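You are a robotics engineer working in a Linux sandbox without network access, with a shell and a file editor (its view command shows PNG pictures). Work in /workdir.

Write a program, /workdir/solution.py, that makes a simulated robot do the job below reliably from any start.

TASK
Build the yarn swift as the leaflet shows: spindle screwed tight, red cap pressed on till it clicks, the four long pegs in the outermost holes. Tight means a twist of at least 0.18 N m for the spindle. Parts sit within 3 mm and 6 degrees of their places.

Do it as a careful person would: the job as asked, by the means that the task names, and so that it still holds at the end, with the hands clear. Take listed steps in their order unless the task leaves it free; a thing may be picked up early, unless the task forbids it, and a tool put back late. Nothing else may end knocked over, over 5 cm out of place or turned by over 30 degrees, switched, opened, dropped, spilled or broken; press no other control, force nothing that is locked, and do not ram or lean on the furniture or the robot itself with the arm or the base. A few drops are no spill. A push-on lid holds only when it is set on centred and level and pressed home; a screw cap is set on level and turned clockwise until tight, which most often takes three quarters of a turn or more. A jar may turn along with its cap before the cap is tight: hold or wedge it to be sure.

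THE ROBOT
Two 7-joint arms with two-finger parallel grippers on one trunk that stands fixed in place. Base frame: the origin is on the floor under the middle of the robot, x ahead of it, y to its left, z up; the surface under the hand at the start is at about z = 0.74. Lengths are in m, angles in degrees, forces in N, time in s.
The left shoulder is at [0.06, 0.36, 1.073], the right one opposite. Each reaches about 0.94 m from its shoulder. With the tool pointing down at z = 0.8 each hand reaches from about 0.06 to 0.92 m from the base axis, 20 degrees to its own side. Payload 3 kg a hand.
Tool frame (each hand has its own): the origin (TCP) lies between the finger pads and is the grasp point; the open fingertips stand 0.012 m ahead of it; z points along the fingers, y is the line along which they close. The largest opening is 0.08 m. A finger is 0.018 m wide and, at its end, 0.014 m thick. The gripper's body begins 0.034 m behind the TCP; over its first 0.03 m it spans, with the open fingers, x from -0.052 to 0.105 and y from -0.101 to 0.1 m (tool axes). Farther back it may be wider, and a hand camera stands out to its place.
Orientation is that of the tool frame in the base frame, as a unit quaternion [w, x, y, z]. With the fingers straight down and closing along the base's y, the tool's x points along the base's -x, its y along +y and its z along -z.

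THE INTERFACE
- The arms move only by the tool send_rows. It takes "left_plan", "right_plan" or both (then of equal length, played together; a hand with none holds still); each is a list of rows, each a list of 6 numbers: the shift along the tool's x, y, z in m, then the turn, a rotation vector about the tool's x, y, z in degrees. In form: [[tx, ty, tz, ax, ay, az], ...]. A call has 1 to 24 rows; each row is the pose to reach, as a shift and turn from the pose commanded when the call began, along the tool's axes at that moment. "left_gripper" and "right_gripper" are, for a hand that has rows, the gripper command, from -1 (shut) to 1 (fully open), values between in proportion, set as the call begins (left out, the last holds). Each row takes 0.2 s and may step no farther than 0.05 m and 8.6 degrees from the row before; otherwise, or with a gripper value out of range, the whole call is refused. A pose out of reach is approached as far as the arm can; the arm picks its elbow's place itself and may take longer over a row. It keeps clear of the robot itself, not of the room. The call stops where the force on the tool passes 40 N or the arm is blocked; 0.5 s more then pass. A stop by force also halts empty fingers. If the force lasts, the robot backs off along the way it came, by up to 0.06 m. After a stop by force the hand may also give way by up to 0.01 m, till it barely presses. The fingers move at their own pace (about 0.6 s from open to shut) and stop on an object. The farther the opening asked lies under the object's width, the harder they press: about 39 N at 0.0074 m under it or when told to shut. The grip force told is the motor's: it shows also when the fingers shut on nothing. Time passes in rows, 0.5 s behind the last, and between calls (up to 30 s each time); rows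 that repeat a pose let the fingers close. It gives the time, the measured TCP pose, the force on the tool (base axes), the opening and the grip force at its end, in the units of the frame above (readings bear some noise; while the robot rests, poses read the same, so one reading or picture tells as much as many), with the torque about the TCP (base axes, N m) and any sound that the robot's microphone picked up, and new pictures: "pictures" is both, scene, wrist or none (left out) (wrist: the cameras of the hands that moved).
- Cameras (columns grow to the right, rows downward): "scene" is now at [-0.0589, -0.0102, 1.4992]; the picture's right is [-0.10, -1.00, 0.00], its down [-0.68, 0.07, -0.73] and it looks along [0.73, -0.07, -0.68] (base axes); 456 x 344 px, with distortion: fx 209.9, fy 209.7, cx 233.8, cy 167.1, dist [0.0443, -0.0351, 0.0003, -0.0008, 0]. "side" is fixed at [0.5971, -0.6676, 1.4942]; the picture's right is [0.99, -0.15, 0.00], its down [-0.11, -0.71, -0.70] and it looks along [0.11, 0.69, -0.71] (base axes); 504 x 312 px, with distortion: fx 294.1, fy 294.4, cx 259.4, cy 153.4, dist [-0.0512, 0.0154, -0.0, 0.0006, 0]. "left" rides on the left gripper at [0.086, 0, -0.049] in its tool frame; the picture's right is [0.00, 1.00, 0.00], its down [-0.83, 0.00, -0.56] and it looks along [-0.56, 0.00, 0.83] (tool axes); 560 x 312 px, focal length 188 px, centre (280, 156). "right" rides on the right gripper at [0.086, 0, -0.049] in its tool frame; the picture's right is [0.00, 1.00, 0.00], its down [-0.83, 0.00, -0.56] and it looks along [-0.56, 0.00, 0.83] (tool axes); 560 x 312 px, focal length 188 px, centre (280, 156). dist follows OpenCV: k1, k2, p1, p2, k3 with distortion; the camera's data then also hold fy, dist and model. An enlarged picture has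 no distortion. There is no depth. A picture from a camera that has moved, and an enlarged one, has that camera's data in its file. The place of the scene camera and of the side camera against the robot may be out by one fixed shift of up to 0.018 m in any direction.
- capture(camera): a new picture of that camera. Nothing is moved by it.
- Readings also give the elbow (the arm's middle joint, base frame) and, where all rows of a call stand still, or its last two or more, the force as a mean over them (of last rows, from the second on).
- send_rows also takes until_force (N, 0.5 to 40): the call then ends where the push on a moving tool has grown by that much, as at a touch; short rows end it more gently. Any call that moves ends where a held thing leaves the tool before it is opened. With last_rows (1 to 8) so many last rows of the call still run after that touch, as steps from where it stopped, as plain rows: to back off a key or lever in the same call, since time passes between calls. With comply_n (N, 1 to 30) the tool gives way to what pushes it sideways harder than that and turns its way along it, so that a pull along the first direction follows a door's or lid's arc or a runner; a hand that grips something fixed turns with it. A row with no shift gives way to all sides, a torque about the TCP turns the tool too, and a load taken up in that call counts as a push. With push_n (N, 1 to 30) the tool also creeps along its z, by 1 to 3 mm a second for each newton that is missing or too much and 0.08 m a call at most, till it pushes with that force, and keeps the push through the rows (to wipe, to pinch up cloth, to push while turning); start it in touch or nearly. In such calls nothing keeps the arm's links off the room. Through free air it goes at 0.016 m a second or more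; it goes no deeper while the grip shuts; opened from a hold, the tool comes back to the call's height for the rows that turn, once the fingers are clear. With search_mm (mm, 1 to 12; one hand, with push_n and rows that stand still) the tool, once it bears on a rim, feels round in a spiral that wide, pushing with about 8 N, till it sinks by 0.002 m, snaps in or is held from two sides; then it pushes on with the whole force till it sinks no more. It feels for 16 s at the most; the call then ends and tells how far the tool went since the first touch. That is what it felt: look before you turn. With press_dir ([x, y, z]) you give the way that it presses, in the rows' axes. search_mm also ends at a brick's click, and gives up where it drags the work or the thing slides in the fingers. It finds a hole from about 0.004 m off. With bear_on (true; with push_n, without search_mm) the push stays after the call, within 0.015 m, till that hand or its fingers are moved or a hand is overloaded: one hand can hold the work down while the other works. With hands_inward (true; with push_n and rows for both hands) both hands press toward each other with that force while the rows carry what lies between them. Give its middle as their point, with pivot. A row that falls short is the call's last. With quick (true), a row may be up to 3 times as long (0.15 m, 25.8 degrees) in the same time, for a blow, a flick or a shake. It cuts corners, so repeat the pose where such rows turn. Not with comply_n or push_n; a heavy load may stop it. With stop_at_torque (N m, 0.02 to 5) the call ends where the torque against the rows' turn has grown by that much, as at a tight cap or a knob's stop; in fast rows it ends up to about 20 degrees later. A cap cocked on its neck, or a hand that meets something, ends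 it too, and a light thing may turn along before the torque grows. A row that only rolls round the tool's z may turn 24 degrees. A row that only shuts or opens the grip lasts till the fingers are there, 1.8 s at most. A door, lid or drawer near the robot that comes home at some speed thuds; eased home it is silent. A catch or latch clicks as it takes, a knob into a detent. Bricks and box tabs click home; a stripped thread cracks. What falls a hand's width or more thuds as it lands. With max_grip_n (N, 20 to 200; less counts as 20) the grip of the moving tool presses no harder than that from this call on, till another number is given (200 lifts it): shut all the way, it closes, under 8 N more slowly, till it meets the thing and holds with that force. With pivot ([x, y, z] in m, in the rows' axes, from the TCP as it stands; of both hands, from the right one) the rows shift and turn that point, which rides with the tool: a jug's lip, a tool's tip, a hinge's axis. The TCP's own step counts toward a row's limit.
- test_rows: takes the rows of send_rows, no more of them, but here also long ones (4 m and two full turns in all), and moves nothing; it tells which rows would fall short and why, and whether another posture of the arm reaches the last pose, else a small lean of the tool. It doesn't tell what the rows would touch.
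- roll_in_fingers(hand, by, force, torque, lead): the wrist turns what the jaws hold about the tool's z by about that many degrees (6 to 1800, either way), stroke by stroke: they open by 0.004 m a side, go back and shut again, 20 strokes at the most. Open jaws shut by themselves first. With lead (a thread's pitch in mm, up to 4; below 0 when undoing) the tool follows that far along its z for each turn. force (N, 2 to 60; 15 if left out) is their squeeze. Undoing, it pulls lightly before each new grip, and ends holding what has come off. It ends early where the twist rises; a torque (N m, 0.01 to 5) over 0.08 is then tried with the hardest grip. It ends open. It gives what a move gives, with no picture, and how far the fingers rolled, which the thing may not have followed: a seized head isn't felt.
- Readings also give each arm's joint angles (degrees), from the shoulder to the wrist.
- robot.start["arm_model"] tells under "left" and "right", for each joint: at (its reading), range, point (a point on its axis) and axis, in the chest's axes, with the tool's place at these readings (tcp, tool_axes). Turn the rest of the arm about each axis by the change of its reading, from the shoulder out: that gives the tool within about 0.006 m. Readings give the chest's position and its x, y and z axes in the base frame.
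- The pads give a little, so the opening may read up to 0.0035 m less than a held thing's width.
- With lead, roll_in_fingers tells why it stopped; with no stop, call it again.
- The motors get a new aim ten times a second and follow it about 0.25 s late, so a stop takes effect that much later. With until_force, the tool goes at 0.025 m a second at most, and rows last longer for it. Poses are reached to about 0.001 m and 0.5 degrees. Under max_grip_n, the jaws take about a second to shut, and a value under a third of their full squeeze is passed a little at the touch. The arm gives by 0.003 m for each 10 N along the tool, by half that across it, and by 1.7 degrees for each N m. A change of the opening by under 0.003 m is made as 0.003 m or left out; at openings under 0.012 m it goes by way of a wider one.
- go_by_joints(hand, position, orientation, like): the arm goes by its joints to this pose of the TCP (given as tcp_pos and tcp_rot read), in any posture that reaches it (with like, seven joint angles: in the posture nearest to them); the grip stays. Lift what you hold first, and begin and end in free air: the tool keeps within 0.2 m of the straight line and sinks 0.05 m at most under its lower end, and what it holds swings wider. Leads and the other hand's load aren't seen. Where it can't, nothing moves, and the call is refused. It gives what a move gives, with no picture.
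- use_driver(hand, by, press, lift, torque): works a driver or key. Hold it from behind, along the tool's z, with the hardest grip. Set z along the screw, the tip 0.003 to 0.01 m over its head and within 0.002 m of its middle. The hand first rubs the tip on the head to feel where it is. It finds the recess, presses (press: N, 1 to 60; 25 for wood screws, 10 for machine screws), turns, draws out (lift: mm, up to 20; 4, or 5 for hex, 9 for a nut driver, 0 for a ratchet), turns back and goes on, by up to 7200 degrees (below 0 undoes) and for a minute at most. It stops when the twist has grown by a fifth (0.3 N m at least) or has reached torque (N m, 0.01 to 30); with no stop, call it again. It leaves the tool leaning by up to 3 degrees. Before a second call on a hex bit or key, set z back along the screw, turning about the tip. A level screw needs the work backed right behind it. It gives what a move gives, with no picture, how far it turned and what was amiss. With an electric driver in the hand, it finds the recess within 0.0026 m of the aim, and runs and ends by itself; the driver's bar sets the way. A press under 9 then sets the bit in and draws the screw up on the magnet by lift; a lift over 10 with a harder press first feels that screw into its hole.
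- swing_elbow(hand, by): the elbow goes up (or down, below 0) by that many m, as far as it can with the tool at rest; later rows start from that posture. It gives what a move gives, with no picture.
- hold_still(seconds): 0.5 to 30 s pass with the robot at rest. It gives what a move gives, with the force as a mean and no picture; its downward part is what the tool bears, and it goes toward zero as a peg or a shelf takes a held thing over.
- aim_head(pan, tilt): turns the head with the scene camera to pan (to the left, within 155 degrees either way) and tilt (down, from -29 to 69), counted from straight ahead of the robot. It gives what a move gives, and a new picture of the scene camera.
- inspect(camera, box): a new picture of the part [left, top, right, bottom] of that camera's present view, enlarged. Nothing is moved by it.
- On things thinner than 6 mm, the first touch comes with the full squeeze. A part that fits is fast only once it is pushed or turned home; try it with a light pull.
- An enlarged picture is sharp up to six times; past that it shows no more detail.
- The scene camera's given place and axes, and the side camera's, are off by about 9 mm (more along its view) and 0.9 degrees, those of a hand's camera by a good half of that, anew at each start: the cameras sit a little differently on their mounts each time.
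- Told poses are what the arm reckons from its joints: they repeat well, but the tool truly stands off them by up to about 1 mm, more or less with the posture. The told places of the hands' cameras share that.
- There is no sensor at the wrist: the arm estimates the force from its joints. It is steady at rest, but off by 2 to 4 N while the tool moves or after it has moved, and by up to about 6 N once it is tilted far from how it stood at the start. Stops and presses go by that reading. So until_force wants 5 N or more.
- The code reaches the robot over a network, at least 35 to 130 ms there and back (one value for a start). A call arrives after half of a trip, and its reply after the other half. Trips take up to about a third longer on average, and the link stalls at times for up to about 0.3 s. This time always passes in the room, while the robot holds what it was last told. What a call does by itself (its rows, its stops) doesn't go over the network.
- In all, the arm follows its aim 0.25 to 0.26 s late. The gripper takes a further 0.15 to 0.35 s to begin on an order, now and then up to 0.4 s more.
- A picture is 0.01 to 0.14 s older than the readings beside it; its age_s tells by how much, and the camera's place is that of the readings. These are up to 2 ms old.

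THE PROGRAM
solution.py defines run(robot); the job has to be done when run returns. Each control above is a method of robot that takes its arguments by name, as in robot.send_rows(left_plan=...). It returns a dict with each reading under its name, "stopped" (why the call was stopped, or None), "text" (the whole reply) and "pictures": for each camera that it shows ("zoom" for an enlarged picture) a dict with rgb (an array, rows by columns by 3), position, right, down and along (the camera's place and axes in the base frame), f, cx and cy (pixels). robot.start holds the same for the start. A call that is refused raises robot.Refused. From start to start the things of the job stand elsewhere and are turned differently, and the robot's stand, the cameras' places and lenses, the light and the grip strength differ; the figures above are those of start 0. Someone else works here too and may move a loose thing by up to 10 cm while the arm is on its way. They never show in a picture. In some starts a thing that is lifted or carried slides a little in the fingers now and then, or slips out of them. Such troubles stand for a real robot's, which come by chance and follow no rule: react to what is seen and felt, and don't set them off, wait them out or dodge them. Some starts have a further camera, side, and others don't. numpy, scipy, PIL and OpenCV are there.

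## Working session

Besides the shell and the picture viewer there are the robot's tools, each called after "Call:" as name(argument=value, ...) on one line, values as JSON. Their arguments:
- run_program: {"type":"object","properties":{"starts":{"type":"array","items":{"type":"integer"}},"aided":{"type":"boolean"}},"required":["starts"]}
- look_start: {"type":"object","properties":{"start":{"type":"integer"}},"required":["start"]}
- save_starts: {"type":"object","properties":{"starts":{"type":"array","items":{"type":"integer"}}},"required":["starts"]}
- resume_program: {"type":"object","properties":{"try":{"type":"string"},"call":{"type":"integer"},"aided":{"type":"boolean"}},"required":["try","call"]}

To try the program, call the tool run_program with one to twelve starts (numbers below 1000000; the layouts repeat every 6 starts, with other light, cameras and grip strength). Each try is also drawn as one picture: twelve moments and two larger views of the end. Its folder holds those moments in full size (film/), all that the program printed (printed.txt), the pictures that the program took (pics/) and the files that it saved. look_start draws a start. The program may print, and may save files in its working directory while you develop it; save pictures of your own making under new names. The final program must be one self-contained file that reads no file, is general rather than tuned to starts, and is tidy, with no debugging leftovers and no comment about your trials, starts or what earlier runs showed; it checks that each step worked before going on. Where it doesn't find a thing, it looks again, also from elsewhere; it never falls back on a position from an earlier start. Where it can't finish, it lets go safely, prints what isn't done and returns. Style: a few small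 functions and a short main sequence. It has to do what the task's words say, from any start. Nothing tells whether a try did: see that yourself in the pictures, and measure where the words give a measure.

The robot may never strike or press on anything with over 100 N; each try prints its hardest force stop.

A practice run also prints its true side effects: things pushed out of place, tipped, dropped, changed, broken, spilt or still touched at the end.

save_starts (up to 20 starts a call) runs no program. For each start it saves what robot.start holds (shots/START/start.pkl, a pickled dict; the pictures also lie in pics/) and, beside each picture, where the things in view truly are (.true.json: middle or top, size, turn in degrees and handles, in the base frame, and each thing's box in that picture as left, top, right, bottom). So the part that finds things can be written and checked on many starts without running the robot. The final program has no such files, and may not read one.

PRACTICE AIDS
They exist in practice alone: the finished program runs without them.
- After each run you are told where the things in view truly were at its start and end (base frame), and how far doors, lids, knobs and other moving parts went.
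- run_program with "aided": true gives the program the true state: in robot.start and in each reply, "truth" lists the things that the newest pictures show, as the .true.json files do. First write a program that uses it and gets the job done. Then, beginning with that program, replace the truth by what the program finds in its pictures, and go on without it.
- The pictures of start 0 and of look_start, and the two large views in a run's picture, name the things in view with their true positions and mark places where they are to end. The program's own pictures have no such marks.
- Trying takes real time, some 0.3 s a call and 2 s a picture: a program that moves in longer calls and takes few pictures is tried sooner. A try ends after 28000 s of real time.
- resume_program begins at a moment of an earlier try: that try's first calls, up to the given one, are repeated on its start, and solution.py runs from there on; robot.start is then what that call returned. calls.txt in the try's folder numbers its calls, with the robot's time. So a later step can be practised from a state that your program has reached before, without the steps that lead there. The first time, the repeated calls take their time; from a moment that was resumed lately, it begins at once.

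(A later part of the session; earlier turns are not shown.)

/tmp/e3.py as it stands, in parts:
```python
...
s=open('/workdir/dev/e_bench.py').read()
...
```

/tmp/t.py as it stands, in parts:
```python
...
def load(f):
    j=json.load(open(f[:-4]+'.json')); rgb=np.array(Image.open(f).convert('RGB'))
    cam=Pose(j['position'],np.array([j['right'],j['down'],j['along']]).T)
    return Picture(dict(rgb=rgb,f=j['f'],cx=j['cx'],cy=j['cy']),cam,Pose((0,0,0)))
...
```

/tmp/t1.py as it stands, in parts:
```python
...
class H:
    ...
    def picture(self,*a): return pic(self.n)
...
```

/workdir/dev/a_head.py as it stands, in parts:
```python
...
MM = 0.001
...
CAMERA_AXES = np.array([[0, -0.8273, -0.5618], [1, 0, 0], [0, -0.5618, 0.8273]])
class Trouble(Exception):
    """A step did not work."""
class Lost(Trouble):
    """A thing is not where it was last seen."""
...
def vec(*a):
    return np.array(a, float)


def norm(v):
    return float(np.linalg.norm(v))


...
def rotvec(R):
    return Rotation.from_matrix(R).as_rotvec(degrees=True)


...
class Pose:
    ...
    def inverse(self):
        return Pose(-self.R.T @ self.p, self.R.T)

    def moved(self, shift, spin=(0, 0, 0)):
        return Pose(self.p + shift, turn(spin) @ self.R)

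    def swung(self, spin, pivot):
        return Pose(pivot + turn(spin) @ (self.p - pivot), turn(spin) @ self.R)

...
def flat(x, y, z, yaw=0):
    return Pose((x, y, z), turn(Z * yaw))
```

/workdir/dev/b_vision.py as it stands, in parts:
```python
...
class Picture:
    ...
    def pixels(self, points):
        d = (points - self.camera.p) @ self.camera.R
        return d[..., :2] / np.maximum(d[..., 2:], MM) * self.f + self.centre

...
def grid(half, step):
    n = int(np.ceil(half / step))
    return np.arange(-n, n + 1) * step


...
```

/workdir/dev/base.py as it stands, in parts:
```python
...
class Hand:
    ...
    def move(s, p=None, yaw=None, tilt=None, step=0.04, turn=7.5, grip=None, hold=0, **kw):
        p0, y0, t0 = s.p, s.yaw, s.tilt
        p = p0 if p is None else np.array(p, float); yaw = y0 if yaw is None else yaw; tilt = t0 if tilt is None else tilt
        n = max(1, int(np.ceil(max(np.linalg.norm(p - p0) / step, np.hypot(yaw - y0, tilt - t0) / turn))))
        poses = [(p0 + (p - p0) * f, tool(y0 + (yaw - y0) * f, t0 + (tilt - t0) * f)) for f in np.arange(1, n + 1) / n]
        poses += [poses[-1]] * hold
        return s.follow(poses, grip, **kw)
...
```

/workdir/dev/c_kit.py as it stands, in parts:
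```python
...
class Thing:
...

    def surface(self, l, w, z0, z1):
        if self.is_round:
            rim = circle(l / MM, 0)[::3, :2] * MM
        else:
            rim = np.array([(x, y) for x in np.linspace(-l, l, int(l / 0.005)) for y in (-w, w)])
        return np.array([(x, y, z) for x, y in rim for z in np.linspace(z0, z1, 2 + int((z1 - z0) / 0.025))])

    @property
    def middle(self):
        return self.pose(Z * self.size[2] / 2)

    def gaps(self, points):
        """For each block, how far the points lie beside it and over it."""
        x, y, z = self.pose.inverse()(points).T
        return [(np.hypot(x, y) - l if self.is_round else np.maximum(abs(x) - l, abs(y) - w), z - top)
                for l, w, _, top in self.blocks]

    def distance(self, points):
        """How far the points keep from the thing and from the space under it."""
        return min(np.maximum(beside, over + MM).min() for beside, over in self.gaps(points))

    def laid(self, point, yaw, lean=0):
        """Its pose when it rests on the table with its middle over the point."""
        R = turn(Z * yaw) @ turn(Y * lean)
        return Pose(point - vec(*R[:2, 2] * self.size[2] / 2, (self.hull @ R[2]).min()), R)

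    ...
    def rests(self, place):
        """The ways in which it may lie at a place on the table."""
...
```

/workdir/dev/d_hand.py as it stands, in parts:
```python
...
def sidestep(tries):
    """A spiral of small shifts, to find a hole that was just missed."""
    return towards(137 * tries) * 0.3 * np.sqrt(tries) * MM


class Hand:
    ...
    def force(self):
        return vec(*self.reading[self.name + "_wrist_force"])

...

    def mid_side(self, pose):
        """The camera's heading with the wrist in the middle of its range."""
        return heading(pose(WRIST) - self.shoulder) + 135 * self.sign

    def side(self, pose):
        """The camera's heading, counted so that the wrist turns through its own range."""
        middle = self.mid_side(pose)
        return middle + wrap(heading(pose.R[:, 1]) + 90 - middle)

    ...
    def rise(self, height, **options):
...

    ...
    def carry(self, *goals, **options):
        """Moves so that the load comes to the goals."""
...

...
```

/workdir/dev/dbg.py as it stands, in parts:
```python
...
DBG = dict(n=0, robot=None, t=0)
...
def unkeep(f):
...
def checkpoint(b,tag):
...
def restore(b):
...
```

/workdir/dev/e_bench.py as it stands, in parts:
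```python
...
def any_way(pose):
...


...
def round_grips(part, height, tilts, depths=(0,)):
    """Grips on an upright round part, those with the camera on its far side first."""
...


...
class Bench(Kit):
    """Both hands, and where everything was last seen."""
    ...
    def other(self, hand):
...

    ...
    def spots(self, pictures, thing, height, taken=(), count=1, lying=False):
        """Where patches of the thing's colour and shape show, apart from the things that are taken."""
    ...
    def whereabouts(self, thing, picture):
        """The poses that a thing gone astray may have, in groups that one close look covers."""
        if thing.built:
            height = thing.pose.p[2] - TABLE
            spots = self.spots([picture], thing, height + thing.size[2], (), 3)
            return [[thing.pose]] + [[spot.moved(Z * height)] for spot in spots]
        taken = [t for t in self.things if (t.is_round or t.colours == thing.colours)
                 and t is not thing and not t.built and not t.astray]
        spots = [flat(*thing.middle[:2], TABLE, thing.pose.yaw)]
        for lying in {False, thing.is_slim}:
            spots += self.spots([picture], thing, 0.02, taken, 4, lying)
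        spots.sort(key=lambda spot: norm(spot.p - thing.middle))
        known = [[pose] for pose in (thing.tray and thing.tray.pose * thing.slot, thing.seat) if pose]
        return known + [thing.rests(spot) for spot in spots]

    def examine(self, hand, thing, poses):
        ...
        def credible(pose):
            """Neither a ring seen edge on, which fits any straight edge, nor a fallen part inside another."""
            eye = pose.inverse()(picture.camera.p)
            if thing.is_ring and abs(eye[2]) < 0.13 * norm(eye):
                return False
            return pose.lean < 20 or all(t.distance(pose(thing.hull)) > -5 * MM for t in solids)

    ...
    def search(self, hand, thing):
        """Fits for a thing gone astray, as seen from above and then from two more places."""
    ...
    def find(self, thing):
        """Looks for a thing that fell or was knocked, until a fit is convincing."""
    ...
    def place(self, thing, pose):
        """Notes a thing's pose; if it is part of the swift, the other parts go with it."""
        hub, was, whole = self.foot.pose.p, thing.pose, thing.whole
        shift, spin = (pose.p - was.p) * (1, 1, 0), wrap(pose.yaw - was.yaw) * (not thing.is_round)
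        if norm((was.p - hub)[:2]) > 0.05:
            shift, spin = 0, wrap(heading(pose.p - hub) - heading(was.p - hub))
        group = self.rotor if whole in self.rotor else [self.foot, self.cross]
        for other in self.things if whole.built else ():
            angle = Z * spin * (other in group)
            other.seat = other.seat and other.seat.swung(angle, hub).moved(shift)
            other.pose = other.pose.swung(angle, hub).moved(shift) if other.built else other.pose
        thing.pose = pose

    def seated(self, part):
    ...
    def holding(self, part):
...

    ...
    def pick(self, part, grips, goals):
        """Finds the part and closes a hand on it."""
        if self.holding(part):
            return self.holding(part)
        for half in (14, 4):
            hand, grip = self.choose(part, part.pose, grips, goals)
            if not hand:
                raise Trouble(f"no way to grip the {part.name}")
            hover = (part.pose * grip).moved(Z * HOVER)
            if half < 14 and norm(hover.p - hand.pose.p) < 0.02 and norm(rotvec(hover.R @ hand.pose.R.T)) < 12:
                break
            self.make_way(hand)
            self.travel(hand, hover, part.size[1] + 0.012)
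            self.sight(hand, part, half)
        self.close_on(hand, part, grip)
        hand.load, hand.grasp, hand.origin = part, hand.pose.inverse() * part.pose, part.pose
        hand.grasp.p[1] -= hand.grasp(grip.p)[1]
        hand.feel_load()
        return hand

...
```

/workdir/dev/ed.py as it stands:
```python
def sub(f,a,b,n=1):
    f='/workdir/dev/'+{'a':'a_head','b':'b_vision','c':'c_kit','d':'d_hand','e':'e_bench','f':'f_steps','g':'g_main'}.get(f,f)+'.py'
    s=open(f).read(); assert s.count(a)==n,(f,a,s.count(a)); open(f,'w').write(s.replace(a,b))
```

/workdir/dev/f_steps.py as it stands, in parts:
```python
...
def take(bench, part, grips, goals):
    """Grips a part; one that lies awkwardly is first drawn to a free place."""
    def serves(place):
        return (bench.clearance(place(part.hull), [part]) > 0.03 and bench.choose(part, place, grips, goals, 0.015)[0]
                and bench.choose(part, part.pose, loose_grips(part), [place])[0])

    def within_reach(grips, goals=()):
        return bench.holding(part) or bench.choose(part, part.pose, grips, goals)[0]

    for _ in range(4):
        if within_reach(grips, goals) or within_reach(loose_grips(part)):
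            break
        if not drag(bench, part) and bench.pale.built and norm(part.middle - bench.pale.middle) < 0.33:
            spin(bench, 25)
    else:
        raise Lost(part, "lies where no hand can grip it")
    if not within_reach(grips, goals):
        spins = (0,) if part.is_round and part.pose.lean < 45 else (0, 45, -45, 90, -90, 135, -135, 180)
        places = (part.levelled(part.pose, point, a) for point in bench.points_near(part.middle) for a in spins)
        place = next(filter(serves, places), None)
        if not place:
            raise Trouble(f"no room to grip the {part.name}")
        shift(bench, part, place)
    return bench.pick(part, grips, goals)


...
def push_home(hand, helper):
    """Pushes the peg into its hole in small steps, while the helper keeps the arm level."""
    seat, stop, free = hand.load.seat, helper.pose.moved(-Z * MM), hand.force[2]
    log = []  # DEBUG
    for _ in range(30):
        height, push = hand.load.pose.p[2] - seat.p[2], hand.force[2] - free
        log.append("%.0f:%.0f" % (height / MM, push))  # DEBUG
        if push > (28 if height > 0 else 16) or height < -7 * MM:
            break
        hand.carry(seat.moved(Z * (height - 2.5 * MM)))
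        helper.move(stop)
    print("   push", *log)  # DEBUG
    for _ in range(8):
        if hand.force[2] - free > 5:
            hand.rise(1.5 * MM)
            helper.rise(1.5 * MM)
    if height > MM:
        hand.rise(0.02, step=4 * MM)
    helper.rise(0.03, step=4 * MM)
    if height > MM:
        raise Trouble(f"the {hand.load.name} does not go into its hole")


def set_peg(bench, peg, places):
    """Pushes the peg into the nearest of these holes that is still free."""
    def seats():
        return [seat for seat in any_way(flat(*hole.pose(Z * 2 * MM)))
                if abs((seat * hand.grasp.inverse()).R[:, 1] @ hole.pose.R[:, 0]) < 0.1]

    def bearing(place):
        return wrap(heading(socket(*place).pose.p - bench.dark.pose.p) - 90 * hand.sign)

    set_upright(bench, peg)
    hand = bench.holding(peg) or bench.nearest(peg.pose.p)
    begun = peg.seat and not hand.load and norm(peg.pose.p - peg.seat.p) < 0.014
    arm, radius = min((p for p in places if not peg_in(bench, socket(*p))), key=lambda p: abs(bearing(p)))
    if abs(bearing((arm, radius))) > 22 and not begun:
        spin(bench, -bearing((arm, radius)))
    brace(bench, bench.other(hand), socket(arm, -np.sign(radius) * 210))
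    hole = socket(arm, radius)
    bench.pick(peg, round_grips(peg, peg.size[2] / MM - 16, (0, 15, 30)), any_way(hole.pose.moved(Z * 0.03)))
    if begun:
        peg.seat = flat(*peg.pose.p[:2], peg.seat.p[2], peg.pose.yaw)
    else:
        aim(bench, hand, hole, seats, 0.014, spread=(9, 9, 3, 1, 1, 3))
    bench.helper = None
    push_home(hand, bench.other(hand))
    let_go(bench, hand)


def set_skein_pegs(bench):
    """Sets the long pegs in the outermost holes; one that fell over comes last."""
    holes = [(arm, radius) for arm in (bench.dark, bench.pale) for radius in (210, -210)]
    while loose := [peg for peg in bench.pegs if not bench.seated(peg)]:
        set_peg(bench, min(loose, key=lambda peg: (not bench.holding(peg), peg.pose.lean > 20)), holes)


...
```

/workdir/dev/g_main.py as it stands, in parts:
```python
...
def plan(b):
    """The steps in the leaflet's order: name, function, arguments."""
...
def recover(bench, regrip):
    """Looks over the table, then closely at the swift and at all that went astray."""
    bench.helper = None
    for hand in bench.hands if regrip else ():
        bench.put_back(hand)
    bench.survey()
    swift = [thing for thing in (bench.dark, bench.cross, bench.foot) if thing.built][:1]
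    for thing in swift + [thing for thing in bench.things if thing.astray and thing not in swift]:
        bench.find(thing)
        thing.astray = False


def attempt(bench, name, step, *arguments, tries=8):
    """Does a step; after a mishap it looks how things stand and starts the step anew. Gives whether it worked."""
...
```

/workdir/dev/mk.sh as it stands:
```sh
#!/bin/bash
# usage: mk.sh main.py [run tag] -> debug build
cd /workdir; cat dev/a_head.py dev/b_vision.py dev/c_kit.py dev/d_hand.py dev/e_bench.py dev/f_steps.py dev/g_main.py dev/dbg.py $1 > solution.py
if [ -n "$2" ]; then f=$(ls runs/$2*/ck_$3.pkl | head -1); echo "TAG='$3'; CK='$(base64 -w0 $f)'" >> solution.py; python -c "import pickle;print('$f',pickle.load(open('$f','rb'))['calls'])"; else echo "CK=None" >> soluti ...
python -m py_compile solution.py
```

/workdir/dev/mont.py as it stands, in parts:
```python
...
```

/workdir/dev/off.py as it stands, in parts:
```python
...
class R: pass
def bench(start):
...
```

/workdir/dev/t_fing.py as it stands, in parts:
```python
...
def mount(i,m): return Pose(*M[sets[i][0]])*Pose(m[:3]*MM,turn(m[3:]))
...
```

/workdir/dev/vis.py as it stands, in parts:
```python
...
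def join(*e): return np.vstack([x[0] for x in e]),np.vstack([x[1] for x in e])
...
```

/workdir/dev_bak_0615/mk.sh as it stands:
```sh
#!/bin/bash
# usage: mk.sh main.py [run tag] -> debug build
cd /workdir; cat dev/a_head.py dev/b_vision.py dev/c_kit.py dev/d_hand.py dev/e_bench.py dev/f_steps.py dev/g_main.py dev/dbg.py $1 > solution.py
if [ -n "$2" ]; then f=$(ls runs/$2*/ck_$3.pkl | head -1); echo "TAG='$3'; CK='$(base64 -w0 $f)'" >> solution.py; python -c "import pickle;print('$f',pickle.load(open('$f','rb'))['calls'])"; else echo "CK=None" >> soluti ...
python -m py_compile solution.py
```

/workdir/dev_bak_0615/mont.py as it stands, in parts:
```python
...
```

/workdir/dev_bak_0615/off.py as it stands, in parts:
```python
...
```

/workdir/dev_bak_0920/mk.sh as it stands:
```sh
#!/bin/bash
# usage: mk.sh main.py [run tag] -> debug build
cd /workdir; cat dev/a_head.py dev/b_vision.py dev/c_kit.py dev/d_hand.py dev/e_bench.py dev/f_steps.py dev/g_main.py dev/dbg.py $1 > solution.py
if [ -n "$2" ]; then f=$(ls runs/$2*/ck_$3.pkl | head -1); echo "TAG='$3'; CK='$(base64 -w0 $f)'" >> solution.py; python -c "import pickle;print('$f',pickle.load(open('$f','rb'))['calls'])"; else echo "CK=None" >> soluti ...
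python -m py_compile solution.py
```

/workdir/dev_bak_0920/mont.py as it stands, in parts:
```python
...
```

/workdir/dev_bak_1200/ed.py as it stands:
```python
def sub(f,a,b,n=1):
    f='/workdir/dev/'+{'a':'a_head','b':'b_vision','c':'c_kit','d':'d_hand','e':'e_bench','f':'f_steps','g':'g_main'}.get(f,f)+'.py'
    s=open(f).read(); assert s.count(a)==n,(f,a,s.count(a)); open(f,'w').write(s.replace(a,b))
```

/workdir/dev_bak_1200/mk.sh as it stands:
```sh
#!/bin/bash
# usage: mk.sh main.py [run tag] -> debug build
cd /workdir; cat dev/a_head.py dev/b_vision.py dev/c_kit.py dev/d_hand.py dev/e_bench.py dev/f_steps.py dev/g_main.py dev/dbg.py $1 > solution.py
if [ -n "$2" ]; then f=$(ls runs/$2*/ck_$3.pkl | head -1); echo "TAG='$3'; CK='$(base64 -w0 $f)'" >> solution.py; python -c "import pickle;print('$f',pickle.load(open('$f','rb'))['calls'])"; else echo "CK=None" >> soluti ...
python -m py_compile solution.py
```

View /workdir/pics/a.png

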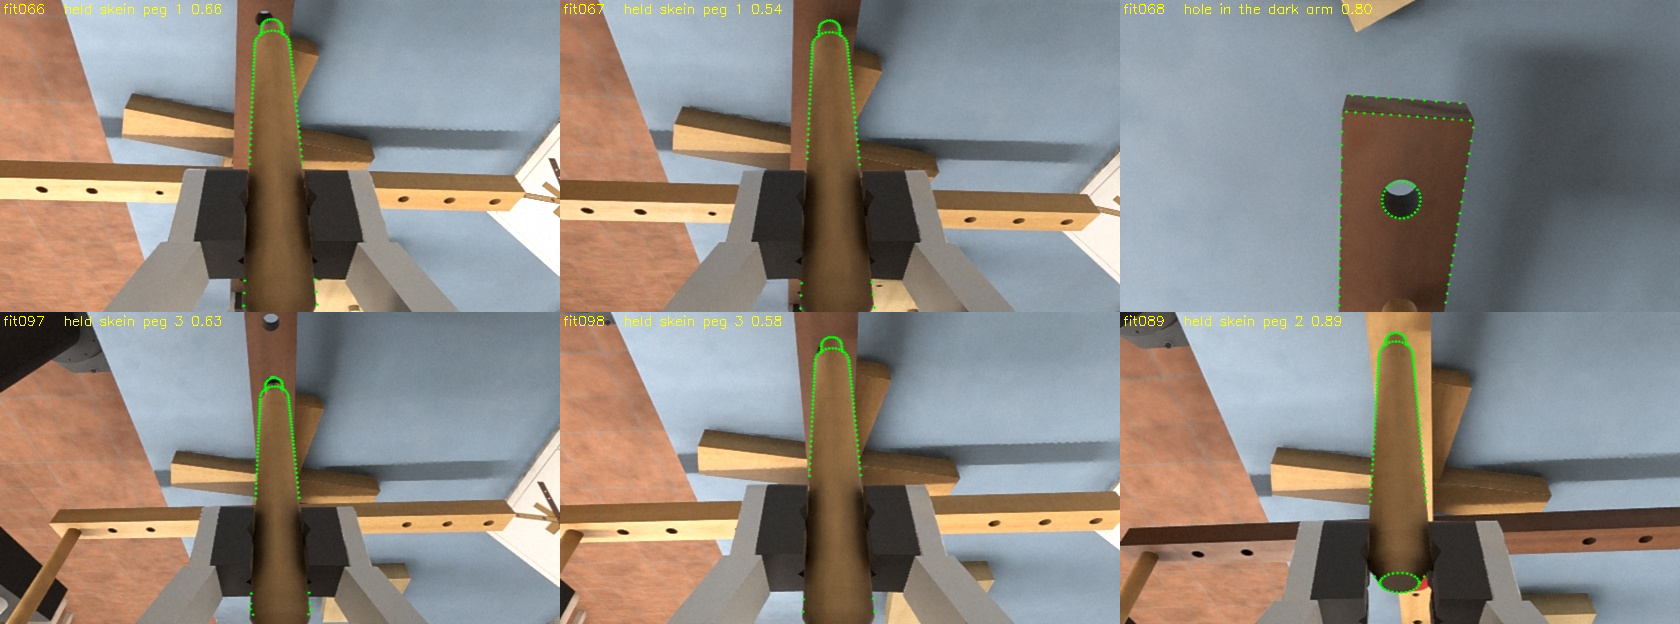

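```bash
cd /workdir; python - <<'E'
exec(open('dev/off.py').read())
for d in sorted(glob.glob('runs/075_*'))+sorted(glob.glob('runs/06[45]_*')):
    o=[]
    for h in ('left','right'):
        f=sorted(glob.glob(d+'/pics/*_%s.json'%h))[0]; j=json.load(open(f)); o.append((round(j['f'],1),j['cx'],j['cy']))
    print(d,o)
for n in (66,67,89,97,98):
    pic,pose,T=unkeep('runs/076_start55/fit%03d.pkl'%n)
    g=pic.tcp.inverse()*pose; m=pic.tcp.inverse()*pic.camera
    print(n,'f',pic.f,pic.centre,'top in tool',g(Z*0.104)/MM,'axis',g.R[:,2],'mount',m.p/MM,rotvec(m.R@CAMERA_AXES.T), 'px',pic.pixels(pose(Z*0.104)))
E
```

```text
runs/075_start52 [(187.9, 280.0, 156.0), (187.9, 280.0, 156.0)]
runs/075_start53 [(187.9, 280.0, 156.0), (187.9, 280.0, 156.0)]
runs/075_start54 [(187.9, 280.0, 156.0), (187.9, 280.0, 156.0)]
runs/075_start55 [(187.9, 280.0, 156.0), (187.9, 280.0, 156.0)]
runs/075_start56 [(187.9, 280.0, 156.0), (187.9, 280.0, 156.0)]
runs/075_start57 [(187.9, 280.0, 156.0), (187.9, 280.0, 156.0)]Traceback (most recent call last):
  File "<stdin>", line 5, in <module>
IndexError: list index out of range
```

```bash
cd /workdir; python - <<'E'
exec(open('dev/off.py').read())
for n in (66,67,89,97,98):
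    pic,pose,T=unkeep('runs/076_start55/fit%03d.pkl'%n)
    g=pic.tcp.inverse()*pose; m=pic.tcp.inverse()*pic.camera
    print(n,'f',pic.f,pic.centre,'top in tool',g(Z*0.104)/MM,'axis',g.R[:,2],'mount',m.p/MM,rotvec(m.R@CAMERA_AXES.T), 'px',pic.pixels(pose(Z*0.104)))
import re
for d in sorted(glob.glob('runs/06[0-3]_*')):
    L=[l for l in open(d+'/printed.txt') if 'held skein' in l or 'held yarn' in l]
    print(d,' '.join(re.search(r'q=(\S+)',l).group(1)+('w' if 'wide' in l else '') for l in L))
E
ls runs/06[0-3]_* -d; du -sh runs; df -h /workdir | tail -1
```

```text
66 f 325.6 [264.8  41.1] top in tool [ -0.0611   0.0696 -16.2228] axis [ 0.0012  0.0044 -1.    ] mount [ 75.3142  -2.012  -35.7791] [0.3074 0.1298 0.285 ] px [279.0807 328.2793]
67 f 323.8 [262.3  42.6] top in tool [ -0.9313   0.4042 -19.5834] axis [-0.0299  0.007  -0.9995] mount [ 75.3142  -2.012  -35.7791] [0.3074 0.1298 0.285 ] px [278.936  354.9225]
89 f 357.4 [266.2  68. ] top in tool [-0.1018  0.0338  2.123 ] axis [-0.0096 -0.0087 -0.9999] mount [ 75.3142  -2.012  -35.7791] [0.3074 0.1298 0.285 ] px [278.9394 268.3298]
97 f 268.4 [268.1  88.6] top in tool [ -0.3182   0.0268 -16.0634] axis [-0.0045  0.0017 -1.    ] mount [ 75.3142  -2.012  -35.7791] [0.3074 0.1298 0.285 ] px [279.6304 324.7799]
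98 f 318.6 [264.2  47. ] top in tool [  0.5932   0.2833 -15.1294] axis [-0.0168  0.0045 -0.9998] mount [ 75.3142  -2.012  -35.7791] [0.3074 0.1298 0.285 ] px [279.2156 319.1974]
runs/060_start4 
runs/061_start20 
runs/061_start21 0.85 0.94 0.79 0.84 0.88 0.85 0.81 0.87 0.79 0.91w 0.77 0.90w
runs/061_start22 0.81 0.71 0.83 0.84 0.88 0.75 0.80 0.88 0.75 0.87w 0.84
runs/061_start23 0.76 0.62 0.80 0.80 0.75 0.81 0.80 0.79 0.73 0.80
runs/061_start24 0.77 0.77 0.76 0.76 0.80 0.52 0.64w 0.87 0.78 0.70 0.78
runs/061_start25 0.81 0.92 0.83 0.85 0.87 0.90 0.91 0.79 0.76 0.74 0.86w
runs/062_start20 0.28 0.61w 0.91w 0.88 0.66 0.82 0.89 0.90 0.77 0.83 0.82 0.91
runs/062_start26 0.80 0.87 0.84 0.81 0.90 0.84 0.95 0.79 0.83 0.76 0.90w
runs/062_start27 0.88 0.88 0.72 0.84 0.92 0.94
runs/062_start28 0.79 0.83 0.83 0.83 0.83 0.80 0.80 0.86 0.67 0.78w 0.76 0.86w
runs/062_start29 0.78 0.87 0.83 0.89 0.87 0.81 0.81 0.71 0.71 0.81w 0.83
runs/062_start30 0.79 0.75 0.80 0.80 0.70 0.81w 0.77 0.74 0.78 0.79 0.78
runs/063_start27 0.77 0.94 0.87 0.82 0.93 0.97 0.83 0.82 0.68 0.83w 0.77 0.89w
runs/063_start31 0.81 0.89 0.78 0.70 0.87 0.90 0.76 0.58 0.72w 0.75 0.84
runs/063_start32 0.74 0.84 0.82 0.84 0.83 0.79 0.85 0.80 0.66 0.76
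runs/063_start33 0.85 0.91 0.85 0.84 0.89 0.89 0.84 0.85 0.73 0.75 0.89w
runs/063_start34 0.89 0.91 0.71 0.68 0.80w 0.89 0.92 0.82 0.85 0.77 0.79
runs/063_start35 0.89 0.93 0.86 0.72 0.86 0.91 0.79 0.87 0.74 0.77
runs/063_start36 0.89 0.92 0.78 0.77 0.93 0.90 0.85 0.78 0.76 0.84
runs/063_start37 0.86 0.86 0.82 0.86 0.86 0.92 0.80 0.81 0.84 0.78
runs/060_start4
runs/061_start20
runs/061_start21
runs/061_start22
runs/061_start23
runs/061_start24
runs/061_start25
runs/062_start20
runs/062_start26
runs/062_start27
runs/062_start28
runs/062_start29
runs/062_start30
runs/063_start27
runs/063_start31
runs/063_start32
runs/063_start33
runs/063_start34
runs/063_start35
runs/063_start36
runs/063_start37
2.2G	runs
/dev/vda        252G  3.7G   78G   5% /
```

```bash
cd /workdir; python - <<'E'
import glob,re,numpy as np
for d in sorted(glob.glob('runs/0[4-7]*_*')):
    L=[[tuple(map(float,w.split(':'))) for w in l.split()[1:]] for l in open(d+'/printed.txt') if l.startswith('   push ')]
    if not L: continue
    print(d[5:], ' | '.join('%2.0f %2.0f'%(max([f for h,f in s if h>12.5],default=0),max([f for h,f in s if 3<h<=12.5],default=0)) for s in L))
E
```

```text
041_start2  1  4 |  0  0
042_start2  0  5 | 26 26 | 20 29
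043_start2  0  4 |  1  6 |  0  6 |  1  7
044_start11  2  7 |  0  0 |  0 11 |  0 11 |  0  9 |  1 11
044_start8  2  7 |  1  5 |  0  6 |  0  9 |  1 11
044_start9  0  9 |  1  7 |  0  8 |  0  4 |  1 12
048_start10  0 11 |  0  9 |  1 10 |  0  5 |  1 14
048_start12  0  8 |  3  6
048_start13  2 13 |  0  4 |  2 12 |  1 12 |  2 12
048_start14  2 13 |  0 14 |  0  0 |  0 12 |  0  0 |  0  6 |  3 15 |  0  0
048_start15  0  5 |  1  9 |  0  9 |  0  0 |  0  4 |  3  7
048_start16  1  7 |  1  7 |  1  6 |  0  7 |  0  5 |  0  0
050_start6  0  5 |  1  6 |  1 11 |  0  5 |  1  5
050_start7  2  7 |  1 12 |  0 13 |  1  8 |  2 10
052_start7  2  8
058_start1  1  8
059_start0  0 14 |  1 15 |  4 14 |  1 11 |  0 10
061_start21  2 11 |  0 12 |  1  7 |  2 10 |  2 11
061_start22  2  9 |  1  8 |  1 14 |  0  7 |  3 14
061_start23  0  6 |  0 10 |  2  9 |  0 13 |  0 12
061_start24  1 10 |  1 13 |  0 14 |  1 14 |  0 14
061_start25  0 11 |  0  8 |  1 13 |  0  6 |  2 10
062_start20  0  6 |  4  7 |  1 10 |  0  6 |  1  9
062_start26  1 12 |  2  7 |  0  8 |  1  9 |  5 14
062_start27  2 12 |  1  8 |  1 12
062_start28  0  4 |  0  8 |  2 11 |  1 12 |  0  6
062_start29  1  9 |  1 12 |  0 12 |  0  6 |  0  5
062_start30  1 10 |  1  9 |  2 10 |  0 12 |  2  8
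063_start27  2 12 |  0  9 |  3 12 |  1  3 |  2 10
063_start31  4 11 |  0  9 |  1  9 |  0  6 |  2  7
063_start32  1  6 |  0  6 |  1  7 |  0  6 |  1  7
063_start33  0  6 |  0  8 |  1  6 |  0  9 |  1 10
063_start34  1 12 |  0  5 |  0  6 |  2  9 |  1  6
063_start35  0 12 |  1 11 |  2  7 |  2 10 |  2 12
063_start36  2  9 |  1 11 |  0 10 |  0  7 |  0  4
063_start37  0  8 |  0  9 |  1  8 |  1  6 |  1 12
076_start55 27 24 |  0 11 |  1 12 | 19 25
```

```bash
cd /workdir; python - <<'E'
exec(open('dev/off.py').read())
for d in sorted(glob.glob('runs/0[56]*_*')):
    f=sorted(glob.glob(d+'/ck_p2.pkl'))
    if not f: continue
    S=pickle.load(open(f[0],'rb')); o=[]
    for m,_,_ in S['hands']:
        m=Pose(*m); ray=m.R@vec(0,148/188,1); o.append(-(m.p-ray*m.p[0]/ray[0])[2]/MM)
    print(d[5:],np.round(o,1),end='; ')
E
```

```text
050_start6 [20.7 18. ]; 050_start7 [28.8 27.1]; 053_start2 [20.1 20.8]; 053_start3 [19.9 27. ]; 053_start4 [19.5 21.8]; 053_start5 [15.9 27.3]; 055_start2 [20.1 20.8]; 057_start2 [20.1 20.8]; 057_start3 [20. 27.]; 057_start4 [19.5 21.8]; 057_start5 [15.9 27.3]; 058_start0 [21.2 27.6]; 058_start1 [24.8 16. ]; 058_start3 [20. 27.]; 058_start4 [19.5 21.8]; 058_start5 [15.9 27.3]; 059_start0 [21.2 27.6]; 059_start3 [20. 27.]; 059_start4 [19.5 21.8]; 061_start20 [19.3  9.3]; 061_start21 [19.9 27.2]; 061_start22 [24.8 23.1]; 061_start23 [20.2 20.8]; 061_start24 [17.3 17.7]; 061_start25 [22.7 20.9]; 062_start20 [19.3  9.3]; 062_start26 [29.6 32.8]; 062_start27 [23.9 22.8]; 062_start28 [31.2 23. ]; 062_start29 [20.4 20.1]; 062_start30 [24.4 15.6]; 063_start27 [23.9 22.8]; 063_start31 [27.2 21.1]; 063_start32 [28.3 27. ]; 063_start33 [25.7 23.8]; 063_start34 [16.6 16.1]; 063_start35 [29.9 16.6]; 063_start36 [16.2 16.7]; 063_start37 [22.1 24.2]; 
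```

```bash
cd /workdir; cp -r dev dev_bak_v2; python - <<'E'
exec(open('/workdir/dev/ed.py').read())
sub('d','''    def mid_side(self, pose):
''','''    @property
    def view_depth(self):
        """How far behind the TCP (mm) the camera still sees the tool's axis."""
        ray = self.mount.R @ vec(0, 148, 188)
        return (ray[2] * self.mount.p[0] / ray[0] - self.mount.p[2]) / MM

    def mid_side(self, pose):
''')
sub('f','''    """Pushes the peg into its hole in small steps, while the helper keeps the arm level."""
    seat, stop, free = hand.load.seat, helper.pose.moved(-Z * MM), hand.force[2]
    log = []  # DEBUG
    for _ in range(30):
        height, push = hand.load.pose.p[2] - seat.p[2], hand.force[2] - free
        log.append("%.0f:%.0f" % (height / MM, push))  # DEBUG
        if push > (28 if height > 0 else 16) or height < -7 * MM:
            break
        hand.carry(seat.moved(Z * (height - 2.5 * MM)))
        helper.move(stop)
''','''    """Pushes the peg into its hole in small steps, while the helper keeps the arm level;
    where the peg bears on the arm, it tries again a little to the side."""
    seat, stop, free, tries = hand.load.seat, helper.pose.moved(-Z * MM), hand.force[2], 0
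    log = []  # DEBUG
    for _ in range(90):
        height, push = hand.load.pose.p[2] - seat.p[2], hand.force[2] - free
        log.append("%.0f:%.0f" % (height / MM, push))  # DEBUG
        if height > 3 * MM and push > (8 if height > 12.5 * MM else 17) + tries / 2:
            tries += 1
            hand.rise((5 + 0.3 * push) * MM)
        elif push > (28 if height > 0 else 16) or height < -7 * MM or tries > 8:
            break
        else:
            hand.carry(seat.moved(Z * (height - 2.5 * MM) + 5 * sidestep(tries)))
        helper.move(stop)
''')
sub('f','''    bench.pick(peg, round_grips(peg, peg.size[2] / MM - 16, (0, 15, 30)), any_way(hole.pose.moved(Z * 0.03)))
''','''    height = peg.size[2] / MM - np.clip(hand.view_depth - 2, 7, 16)
    bench.pick(peg, round_grips(peg, height, (0, 15, 30)), any_way(hole.pose.moved(Z * 0.03)))
''')
E
cd runs/076_start55; python /workdir/dev/mont.py /workdir/pics/a.png 3 fit103.jpg fit108.jpg fit109.jpg fit122.jpg ../075_start55/pics/632_zoom.png ../075_start55/pics/633_zoom.png; awk '/CHECKPOINT trouble753/{f=1} f' printed.txt | grep -v "q=0.[0-4]" | cut -c1-170 | head -40
```

```text
CHECKPOINT trouble753 753
  fit 102 parts board q=0.99 (0.8322 -0.3427 0.7405 yaw -88.87 lean 0.33) true [0.831, -0.342] bot 0.740 yaw -89.0 tilt 0 ['0.99']
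  fit 103 peg holder q=0.87 (0.7607 0.2993 0.7406 yaw 29.24 lean 0.42) true [0.76, 0.299] bot 0.740 yaw -61.0 tilt 0 ['0.87']
  fit 104 peg holder q=0.87 (0.7609 0.2992 0.7404 yaw 29.26 lean 0.62) true [0.76, 0.299] bot 0.740 yaw -61.0 tilt 0 ['0.87']
  fit 106 dark arm q=0.76 (0.6843 -0.0206 0.7908 yaw -89.91 lean 0.41) true [0.684, -0.02] bot 0.791 yaw 90.0 tilt 0 find
  fit 133 skein peg 3 q=0.50 (0.7033 -0.0030 0.8296 yaw 11.49 lean 114.51) true [0.684, -0.23] bot 0.793 yaw -143.0 tilt 1 find
  fit 140 skein peg 1 q=0.91 (0.6843 -0.2304 0.7947 yaw -38.50 lean 1.06) true [0.684, -0.23] bot 0.793 yaw -143.0 tilt 1
skein pegs: the skein peg 3 is not seen where it should be
CHECKPOINT trouble817 817
  fit 142 parts board q=0.78 (0.8326 -0.3427 0.7410 yaw -88.89 lean 0.39) true [0.831, -0.342] bot 0.740 yaw -89.0 tilt 0 ['0.78']
  fit 143 parts board q=0.77 (0.8326 -0.3428 0.7409 yaw 91.11 lean 0.41) true [0.831, -0.342] bot 0.740 yaw -89.0 tilt 0 ['0.77']
  fit 148 peg holder q=0.90 (0.7608 0.2993 0.7417 yaw 29.22 lean 0.14) true [0.76, 0.299] bot 0.740 yaw -61.0 tilt 0 ['0.90']
  fit 149 dark arm q=0.74 (0.6845 -0.0201 0.7910 yaw -89.70 lean 0.61) true [0.684, -0.02] bot 0.791 yaw 90.0 tilt 0 find
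  fit 153 skein peg 3 q=0.71 (0.8319 0.3425 0.7571 yaw 5.64 lean 1.23) true [0.839, 0.343] bot 0.746 yaw -61.0 tilt 0 find
  fit 154 skein peg 1 q=0.92 (0.6844 -0.2302 0.7945 yaw -37.85 lean 1.10) true [0.684, -0.23] bot 0.793 yaw -143.0 tilt 1
skein pegs: no way to grip the skein peg 3
CHECKPOINT trouble845 845
  fit 155 parts board q=0.99 (0.8323 -0.3434 0.7403 yaw -88.92 lean 0.25) true [0.831, -0.342] bot 0.740 yaw -89.0 tilt 0 ['0.99']
  fit 156 peg holder q=0.84 (0.7606 0.2988 0.7404 yaw 29.15 lean 0.66) true [0.76, 0.299] bot 0.740 yaw -61.0 tilt 0 ['0.84']
  fit 157 peg holder q=0.82 (0.7605 0.2989 0.7404 yaw 29.13 lean 0.64) true [0.76, 0.299] bot 0.740 yaw -61.0 tilt 0 ['0.82']
  fit 161 dark arm q=0.75 (0.6845 -0.0198 0.7910 yaw -89.76 lean 0.76) true [0.684, -0.02] bot 0.791 yaw 90.0 tilt 0 find
  fit 162 skein peg 1 q=0.91 (0.6843 -0.2305 0.7949 yaw -37.23 lean 1.10) true [0.684, -0.23] bot 0.793 yaw -143.0 tilt 1
skein pegs: no way to grip the skein peg 3
CHECKPOINT trouble864 864
  fit 163 parts board q=0.99 (0.8325 -0.3428 0.7411 yaw -88.89 lean 0.38) true [0.831, -0.342] bot 0.740 yaw -89.0 tilt 0 ['0.99']
  fit 164 peg holder q=0.88 (0.7609 0.2990 0.7407 yaw 29.18 lean 0.39) true [0.76, 0.299] bot 0.740 yaw -61.0 tilt 0 ['0.88']
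  fit 165 dark arm q=0.75 (0.6845 -0.0201 0.7911 yaw -89.70 lean 0.84) true [0.684, -0.02] bot 0.791 yaw 90.0 tilt 0 find
  fit 166 skein peg 1 q=0.92 (0.6842 -0.2303 0.7948 yaw -36.54 lean 1.06) true [0.684, -0.23] bot 0.793 yaw -143.0 tilt 1
skein pegs: no way to grip the skein peg 3
CHECKPOINT trouble881 881
  fit 167 parts board q=0.82 (0.8328 -0.3425 0.7411 yaw -88.88 lean 0.35) true [0.831, -0.342] bot 0.740 yaw -89.0 tilt 0 ['0.82']
  fit 168 parts board q=0.82 (0.8327 -0.3425 0.7412 yaw 91.10 lean 0.38) true [0.831, -0.342] bot 0.740 yaw -89.0 tilt 0 ['0.82']
  fit 173 peg holder q=0.90 (0.7605 0.2992 0.7415 yaw 29.23 lean 0.10) true [0.76, 0.299] bot 0.740 yaw -61.0 tilt 0 ['0.90']
  fit 174 dark arm q=0.72 (0.6851 -0.0197 0.7912 yaw -89.77 lean 1.03) true [0.684, -0.02] bot 0.791 yaw 90.0 tilt 0 find
  fit 175 skein peg 1 q=0.92 (0.6840 -0.2303 0.7948 yaw -35.89 lean 1.06) true [0.684, -0.23] bot 0.793 yaw -143.0 tilt 1
skein pegs: no way to grip the skein peg 3
CHECKPOINT trouble901 901
  fit 176 parts board q=0.99 (0.8320 -0.3432 0.7405 yaw -88.92 lean 0.28) true [0.831, -0.342] bot 0.740 yaw -89.0 tilt 0 ['0.99']
  fit 177 peg holder q=0.84 (0.7606 0.2985 0.7404 yaw 29.12 lean 0.67) true [0.76, 0.299] bot 0.740 yaw -61.0 tilt 0 ['0.84']
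  fit 178 peg holder q=0.82 (0.7606 0.2985 0.7405 yaw 29.11 lean 0.77) true [0.76, 0.299] bot 0.740 yaw -61.0 tilt 0 ['0.82']
```

View /workdir/pics/a.png

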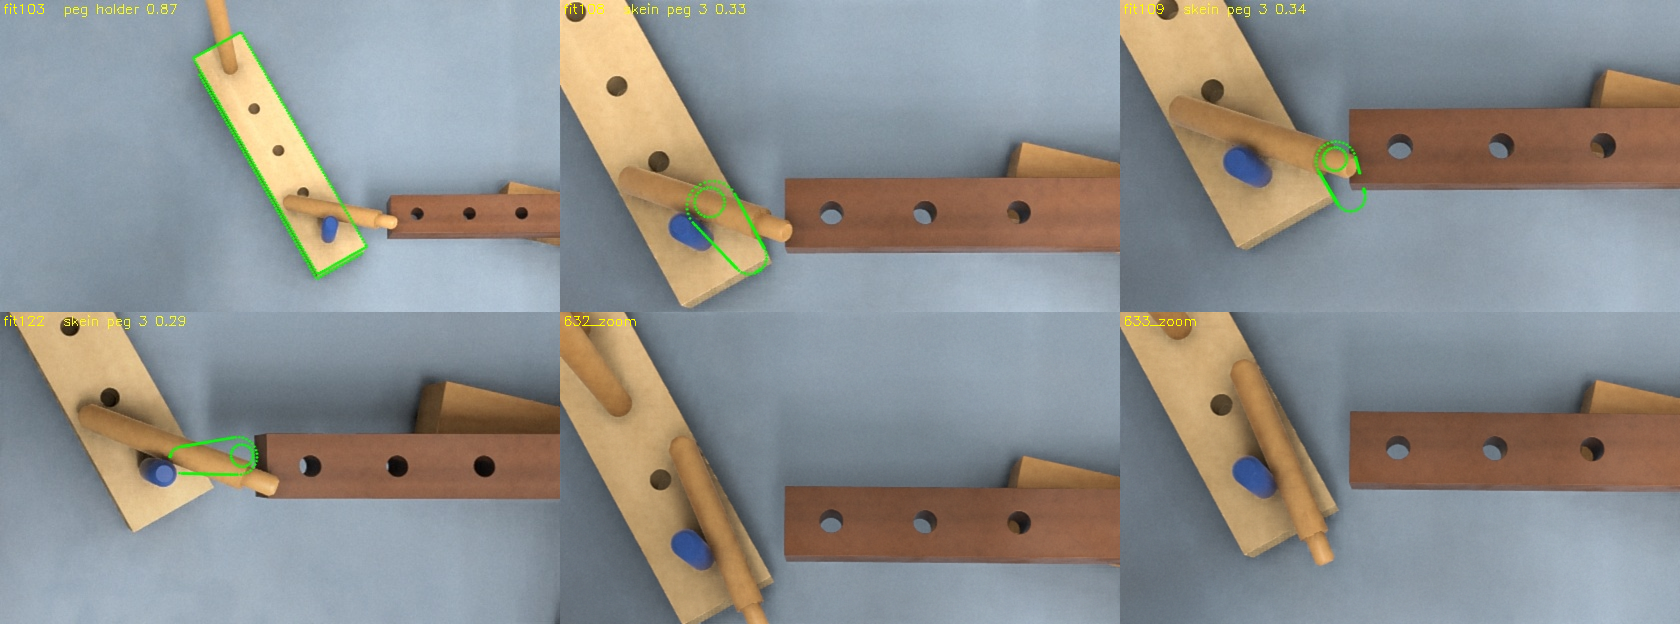

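```bash
cd /workdir; python - <<'E'
exec(open('/workdir/dev/ed.py').read())
sub('e','''        known = [[pose] for pose in (thing.tray and thing.tray.pose * thing.slot, thing.seat) if pose]
        return known + [thing.rests(spot) for spot in spots]
''','''        groups = [[pose] for pose in (thing.tray and thing.tray.pose * thing.slot, thing.seat) if pose]
        groups += [thing.rests(spot) for spot in spots]
        if thing in self.pegs:  # on the holder, which has its colour, a peg shows as no patch
            tops = sorted((self.holder.pose((x, 0, 0.02)) for x in grid(0.08, 0.04)), key=lambda p: norm(p - spots[0].p))
            groups += [[thing.laid(top, yaw, 90) for yaw in range(0, 360, 15)] for top in tops]
        return groups
''')
sub('e','''            """Neither a ring seen edge on, which fits any straight edge, nor a fallen part inside another."""
            eye = pose.inverse()(picture.camera.p)
            if thing.is_ring and abs(eye[2]) < 0.13 * norm(eye):
                return False
''','''            """No ring seen edge on, which fits any straight edge, no twin, and no fallen part inside another."""
            eye = pose.inverse()(picture.camera.p)
            twins = [t for t in self.things if t.outline is thing.outline and t is not thing and not t.astray]
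            if thing.is_ring and abs(eye[2]) < 0.13 * norm(eye) or any(norm(t.pose.p - pose.p) < 0.02 for t in twins):
                return False
''')
sub('e','''other.pose.swung(angle, hub).moved(shift) if other.built else other.pose
        thing.pose = pose
''','''other.pose.swung(angle, hub).moved(shift) if other.built else other.pose
        thing.pose, whole.astray = pose, False
''')
sub('e','''raise Trouble(f"no way to grip the {part.name}")''','''raise Lost(part, "lies where no hand can grip it")''')
sub('g','''        bench.find(thing)
        thing.astray = False
''','''        bench.find(thing)
''')
sub('f','''    """Sets the long pegs in the outermost holes; one that fell over comes last."""''','''    """Sets the long pegs in the outermost holes; one that fell over or is missing comes last."""''')
sub('f','''key=lambda peg: (not bench.holding(peg), peg.pose.lean > 20)), holes)''','''key=lambda p: (not bench.holding(p), p.astray or p.pose.lean > 20)), holes)''')
E
cat > dev/m11.py <<'E'
TAGS='p1 p2 foot cross spindle tight spacer bearing dark pale washer cap pegs blue cap2 finish'.split()
def run(robot):
    DBG['keep']=1
    b=Bench(robot); restore(b)
    if TAG=='cap':
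        b.place(b.dark, flat(0.688,-0.018,0.791,90))
        p=b.pegs[0]; p.pose=p.seat=flat(0.688,0.192,0.793,130); p.astray=True
    b.surveys=1
    recover(b,False)
    for tag,step in list(zip(TAGS,plan(b)))[12:]:
        if not attempt(b,*step,tries=5):
            print('FAILED',tag); break
        checkpoint(b,tag)
    else: print('ALL DONE')
    print(' '*2100+'.')
E
dev/mk.sh dev/m11.py 076 cap; awk 'length>120' dev/[a-g]_*.py | grep -v DEBUG
```

```text
runs/076_start55/ck_cap.pkl 457
            tops = sorted((self.holder.pose((x, 0, 0.02)) for x in grid(0.08, 0.04)), key=lambda p: norm(p - spots[0].p))
```

Call:
resume_program(try="075_start55", call=558, aided=true)

```text
start 55: the program ran to its end; ended at 1880 s after 551 calls; force stops 0; side effects: none; picture: runs/077_start55/film.png
truly, at the start (base frame, m): swift foot middle [0.769, -0.037, 0.75], turned -95.0 degrees; cross foot middle [0.809, 0.166, 0.75], turned -3.0 degrees; spacer ring middle [0.865, -0.287, 0.777], turned -89.0 degrees; bearing washer middle [0.866, -0.352, 0.774], turned -89.0 degrees; top washer middle [0.867, -0.407, 0.774], turned -89.0 degrees; dark swift arm middle [0.681, -0.121, 0.748], turned -96.0 degrees; pale swift arm middle [0.571, -0.049, 0.748], turned -89.0 degrees; skein peg middle [0.721, 0.277, 0.798], turned -61.0 degrees; skein peg middle [0.76, 0.299, 0.798], turned -61.0 degrees; skein peg middle [0.8, 0.321, 0.798], turned -61.0 degrees; skein peg middle [0.839, 0.343, 0.798], turned -61.0 degrees; yarn end peg middle [0.682, 0.255, 0.773], turned -61.0 degrees; spindle middle [0.795, -0.303, 0.786], turned -89.0 degrees; spindle cap middle [0.797, -0.383, 0.776], turned -89.0 degrees; peg holder middle [0.76, 0.299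, 0.75], turned -61.0 degrees; parts board middle [0.831, -0.342, 0.758], turned -89.0 degrees
truly, at the end (base frame, m): swift foot middle [0.688, -0.019, 0.75], turned -103.0 degrees; cross foot middle [0.688, -0.019, 0.75], turned -13.0 degrees; spacer ring middle [0.687, -0.018, 0.781], turned -75.0 degrees; bearing washer middle [0.688, -0.019, 0.788], turned 12.0 degrees; top washer middle [0.687, -0.019, 0.809], turned 94.0 degrees; dark swift arm middle [0.687, -0.019, 0.799], turned 121.0 degrees; pale swift arm middle [0.687, -0.019, 0.799], turned -148.0 degrees; skein peg middle [0.865, 0.091, 0.845], turned -54.0 degrees; skein peg middle [0.795, -0.199, 0.845], turned -119.0 degrees; skein peg middle [0.508, -0.129, 0.845], turned 152.0 degrees; skein peg middle [0.58, 0.161, 0.845], turned 59.0 degrees; yarn end peg middle [0.751, 0.021, 0.82], turned -1.0 degrees; spindle middle [0.688, -0.019, 0.782], turned -109.0 degrees; spindle cap middle [0.688, -0.019, 0.825], turned -87.0 degrees; peg holder middle [0.76, 0.299, 0.75], turned -61.0 degrees; leaflet middle [1.076, 0.067, 0.873], turned -89.0 degrees
 (0.6864 0.0554 0.7930 yaw 150.01 lean 1.49) true [0.686, 0.056] bot 0.793 yaw 59.0 tilt 1
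CHECKPOINT blue 996
CHECKPOINT cap2 996
  fit 95 dark arm q=0.95 (0.6886 -0.0182 0.7908 yaw 1.72 lean 0.11) true [0.688, -0.019] bot 0.791 yaw -179.0 tilt 0
  fit 96 dark arm q=0.84 (0.6881 -0.0183 0.7909 yaw -58.73 lean 0.07) true [0.687, -0.019] bot 0.791 yaw 121.0 tilt 0
CHECKPOINT finish 1007
ALL DONE
                                                                                                                                                                                                                                                                                                                                                                                                                                                                                                                                                                                                                                                                                                                                                                                                                                                                                                                                                                                                                                                                                                                                                                                                                                                                                                                                                                                                                                                                                                                                                                                                                                                                                                                                                                                                                                                                                                                                                                                                                                                                                                                                                                             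       .
```

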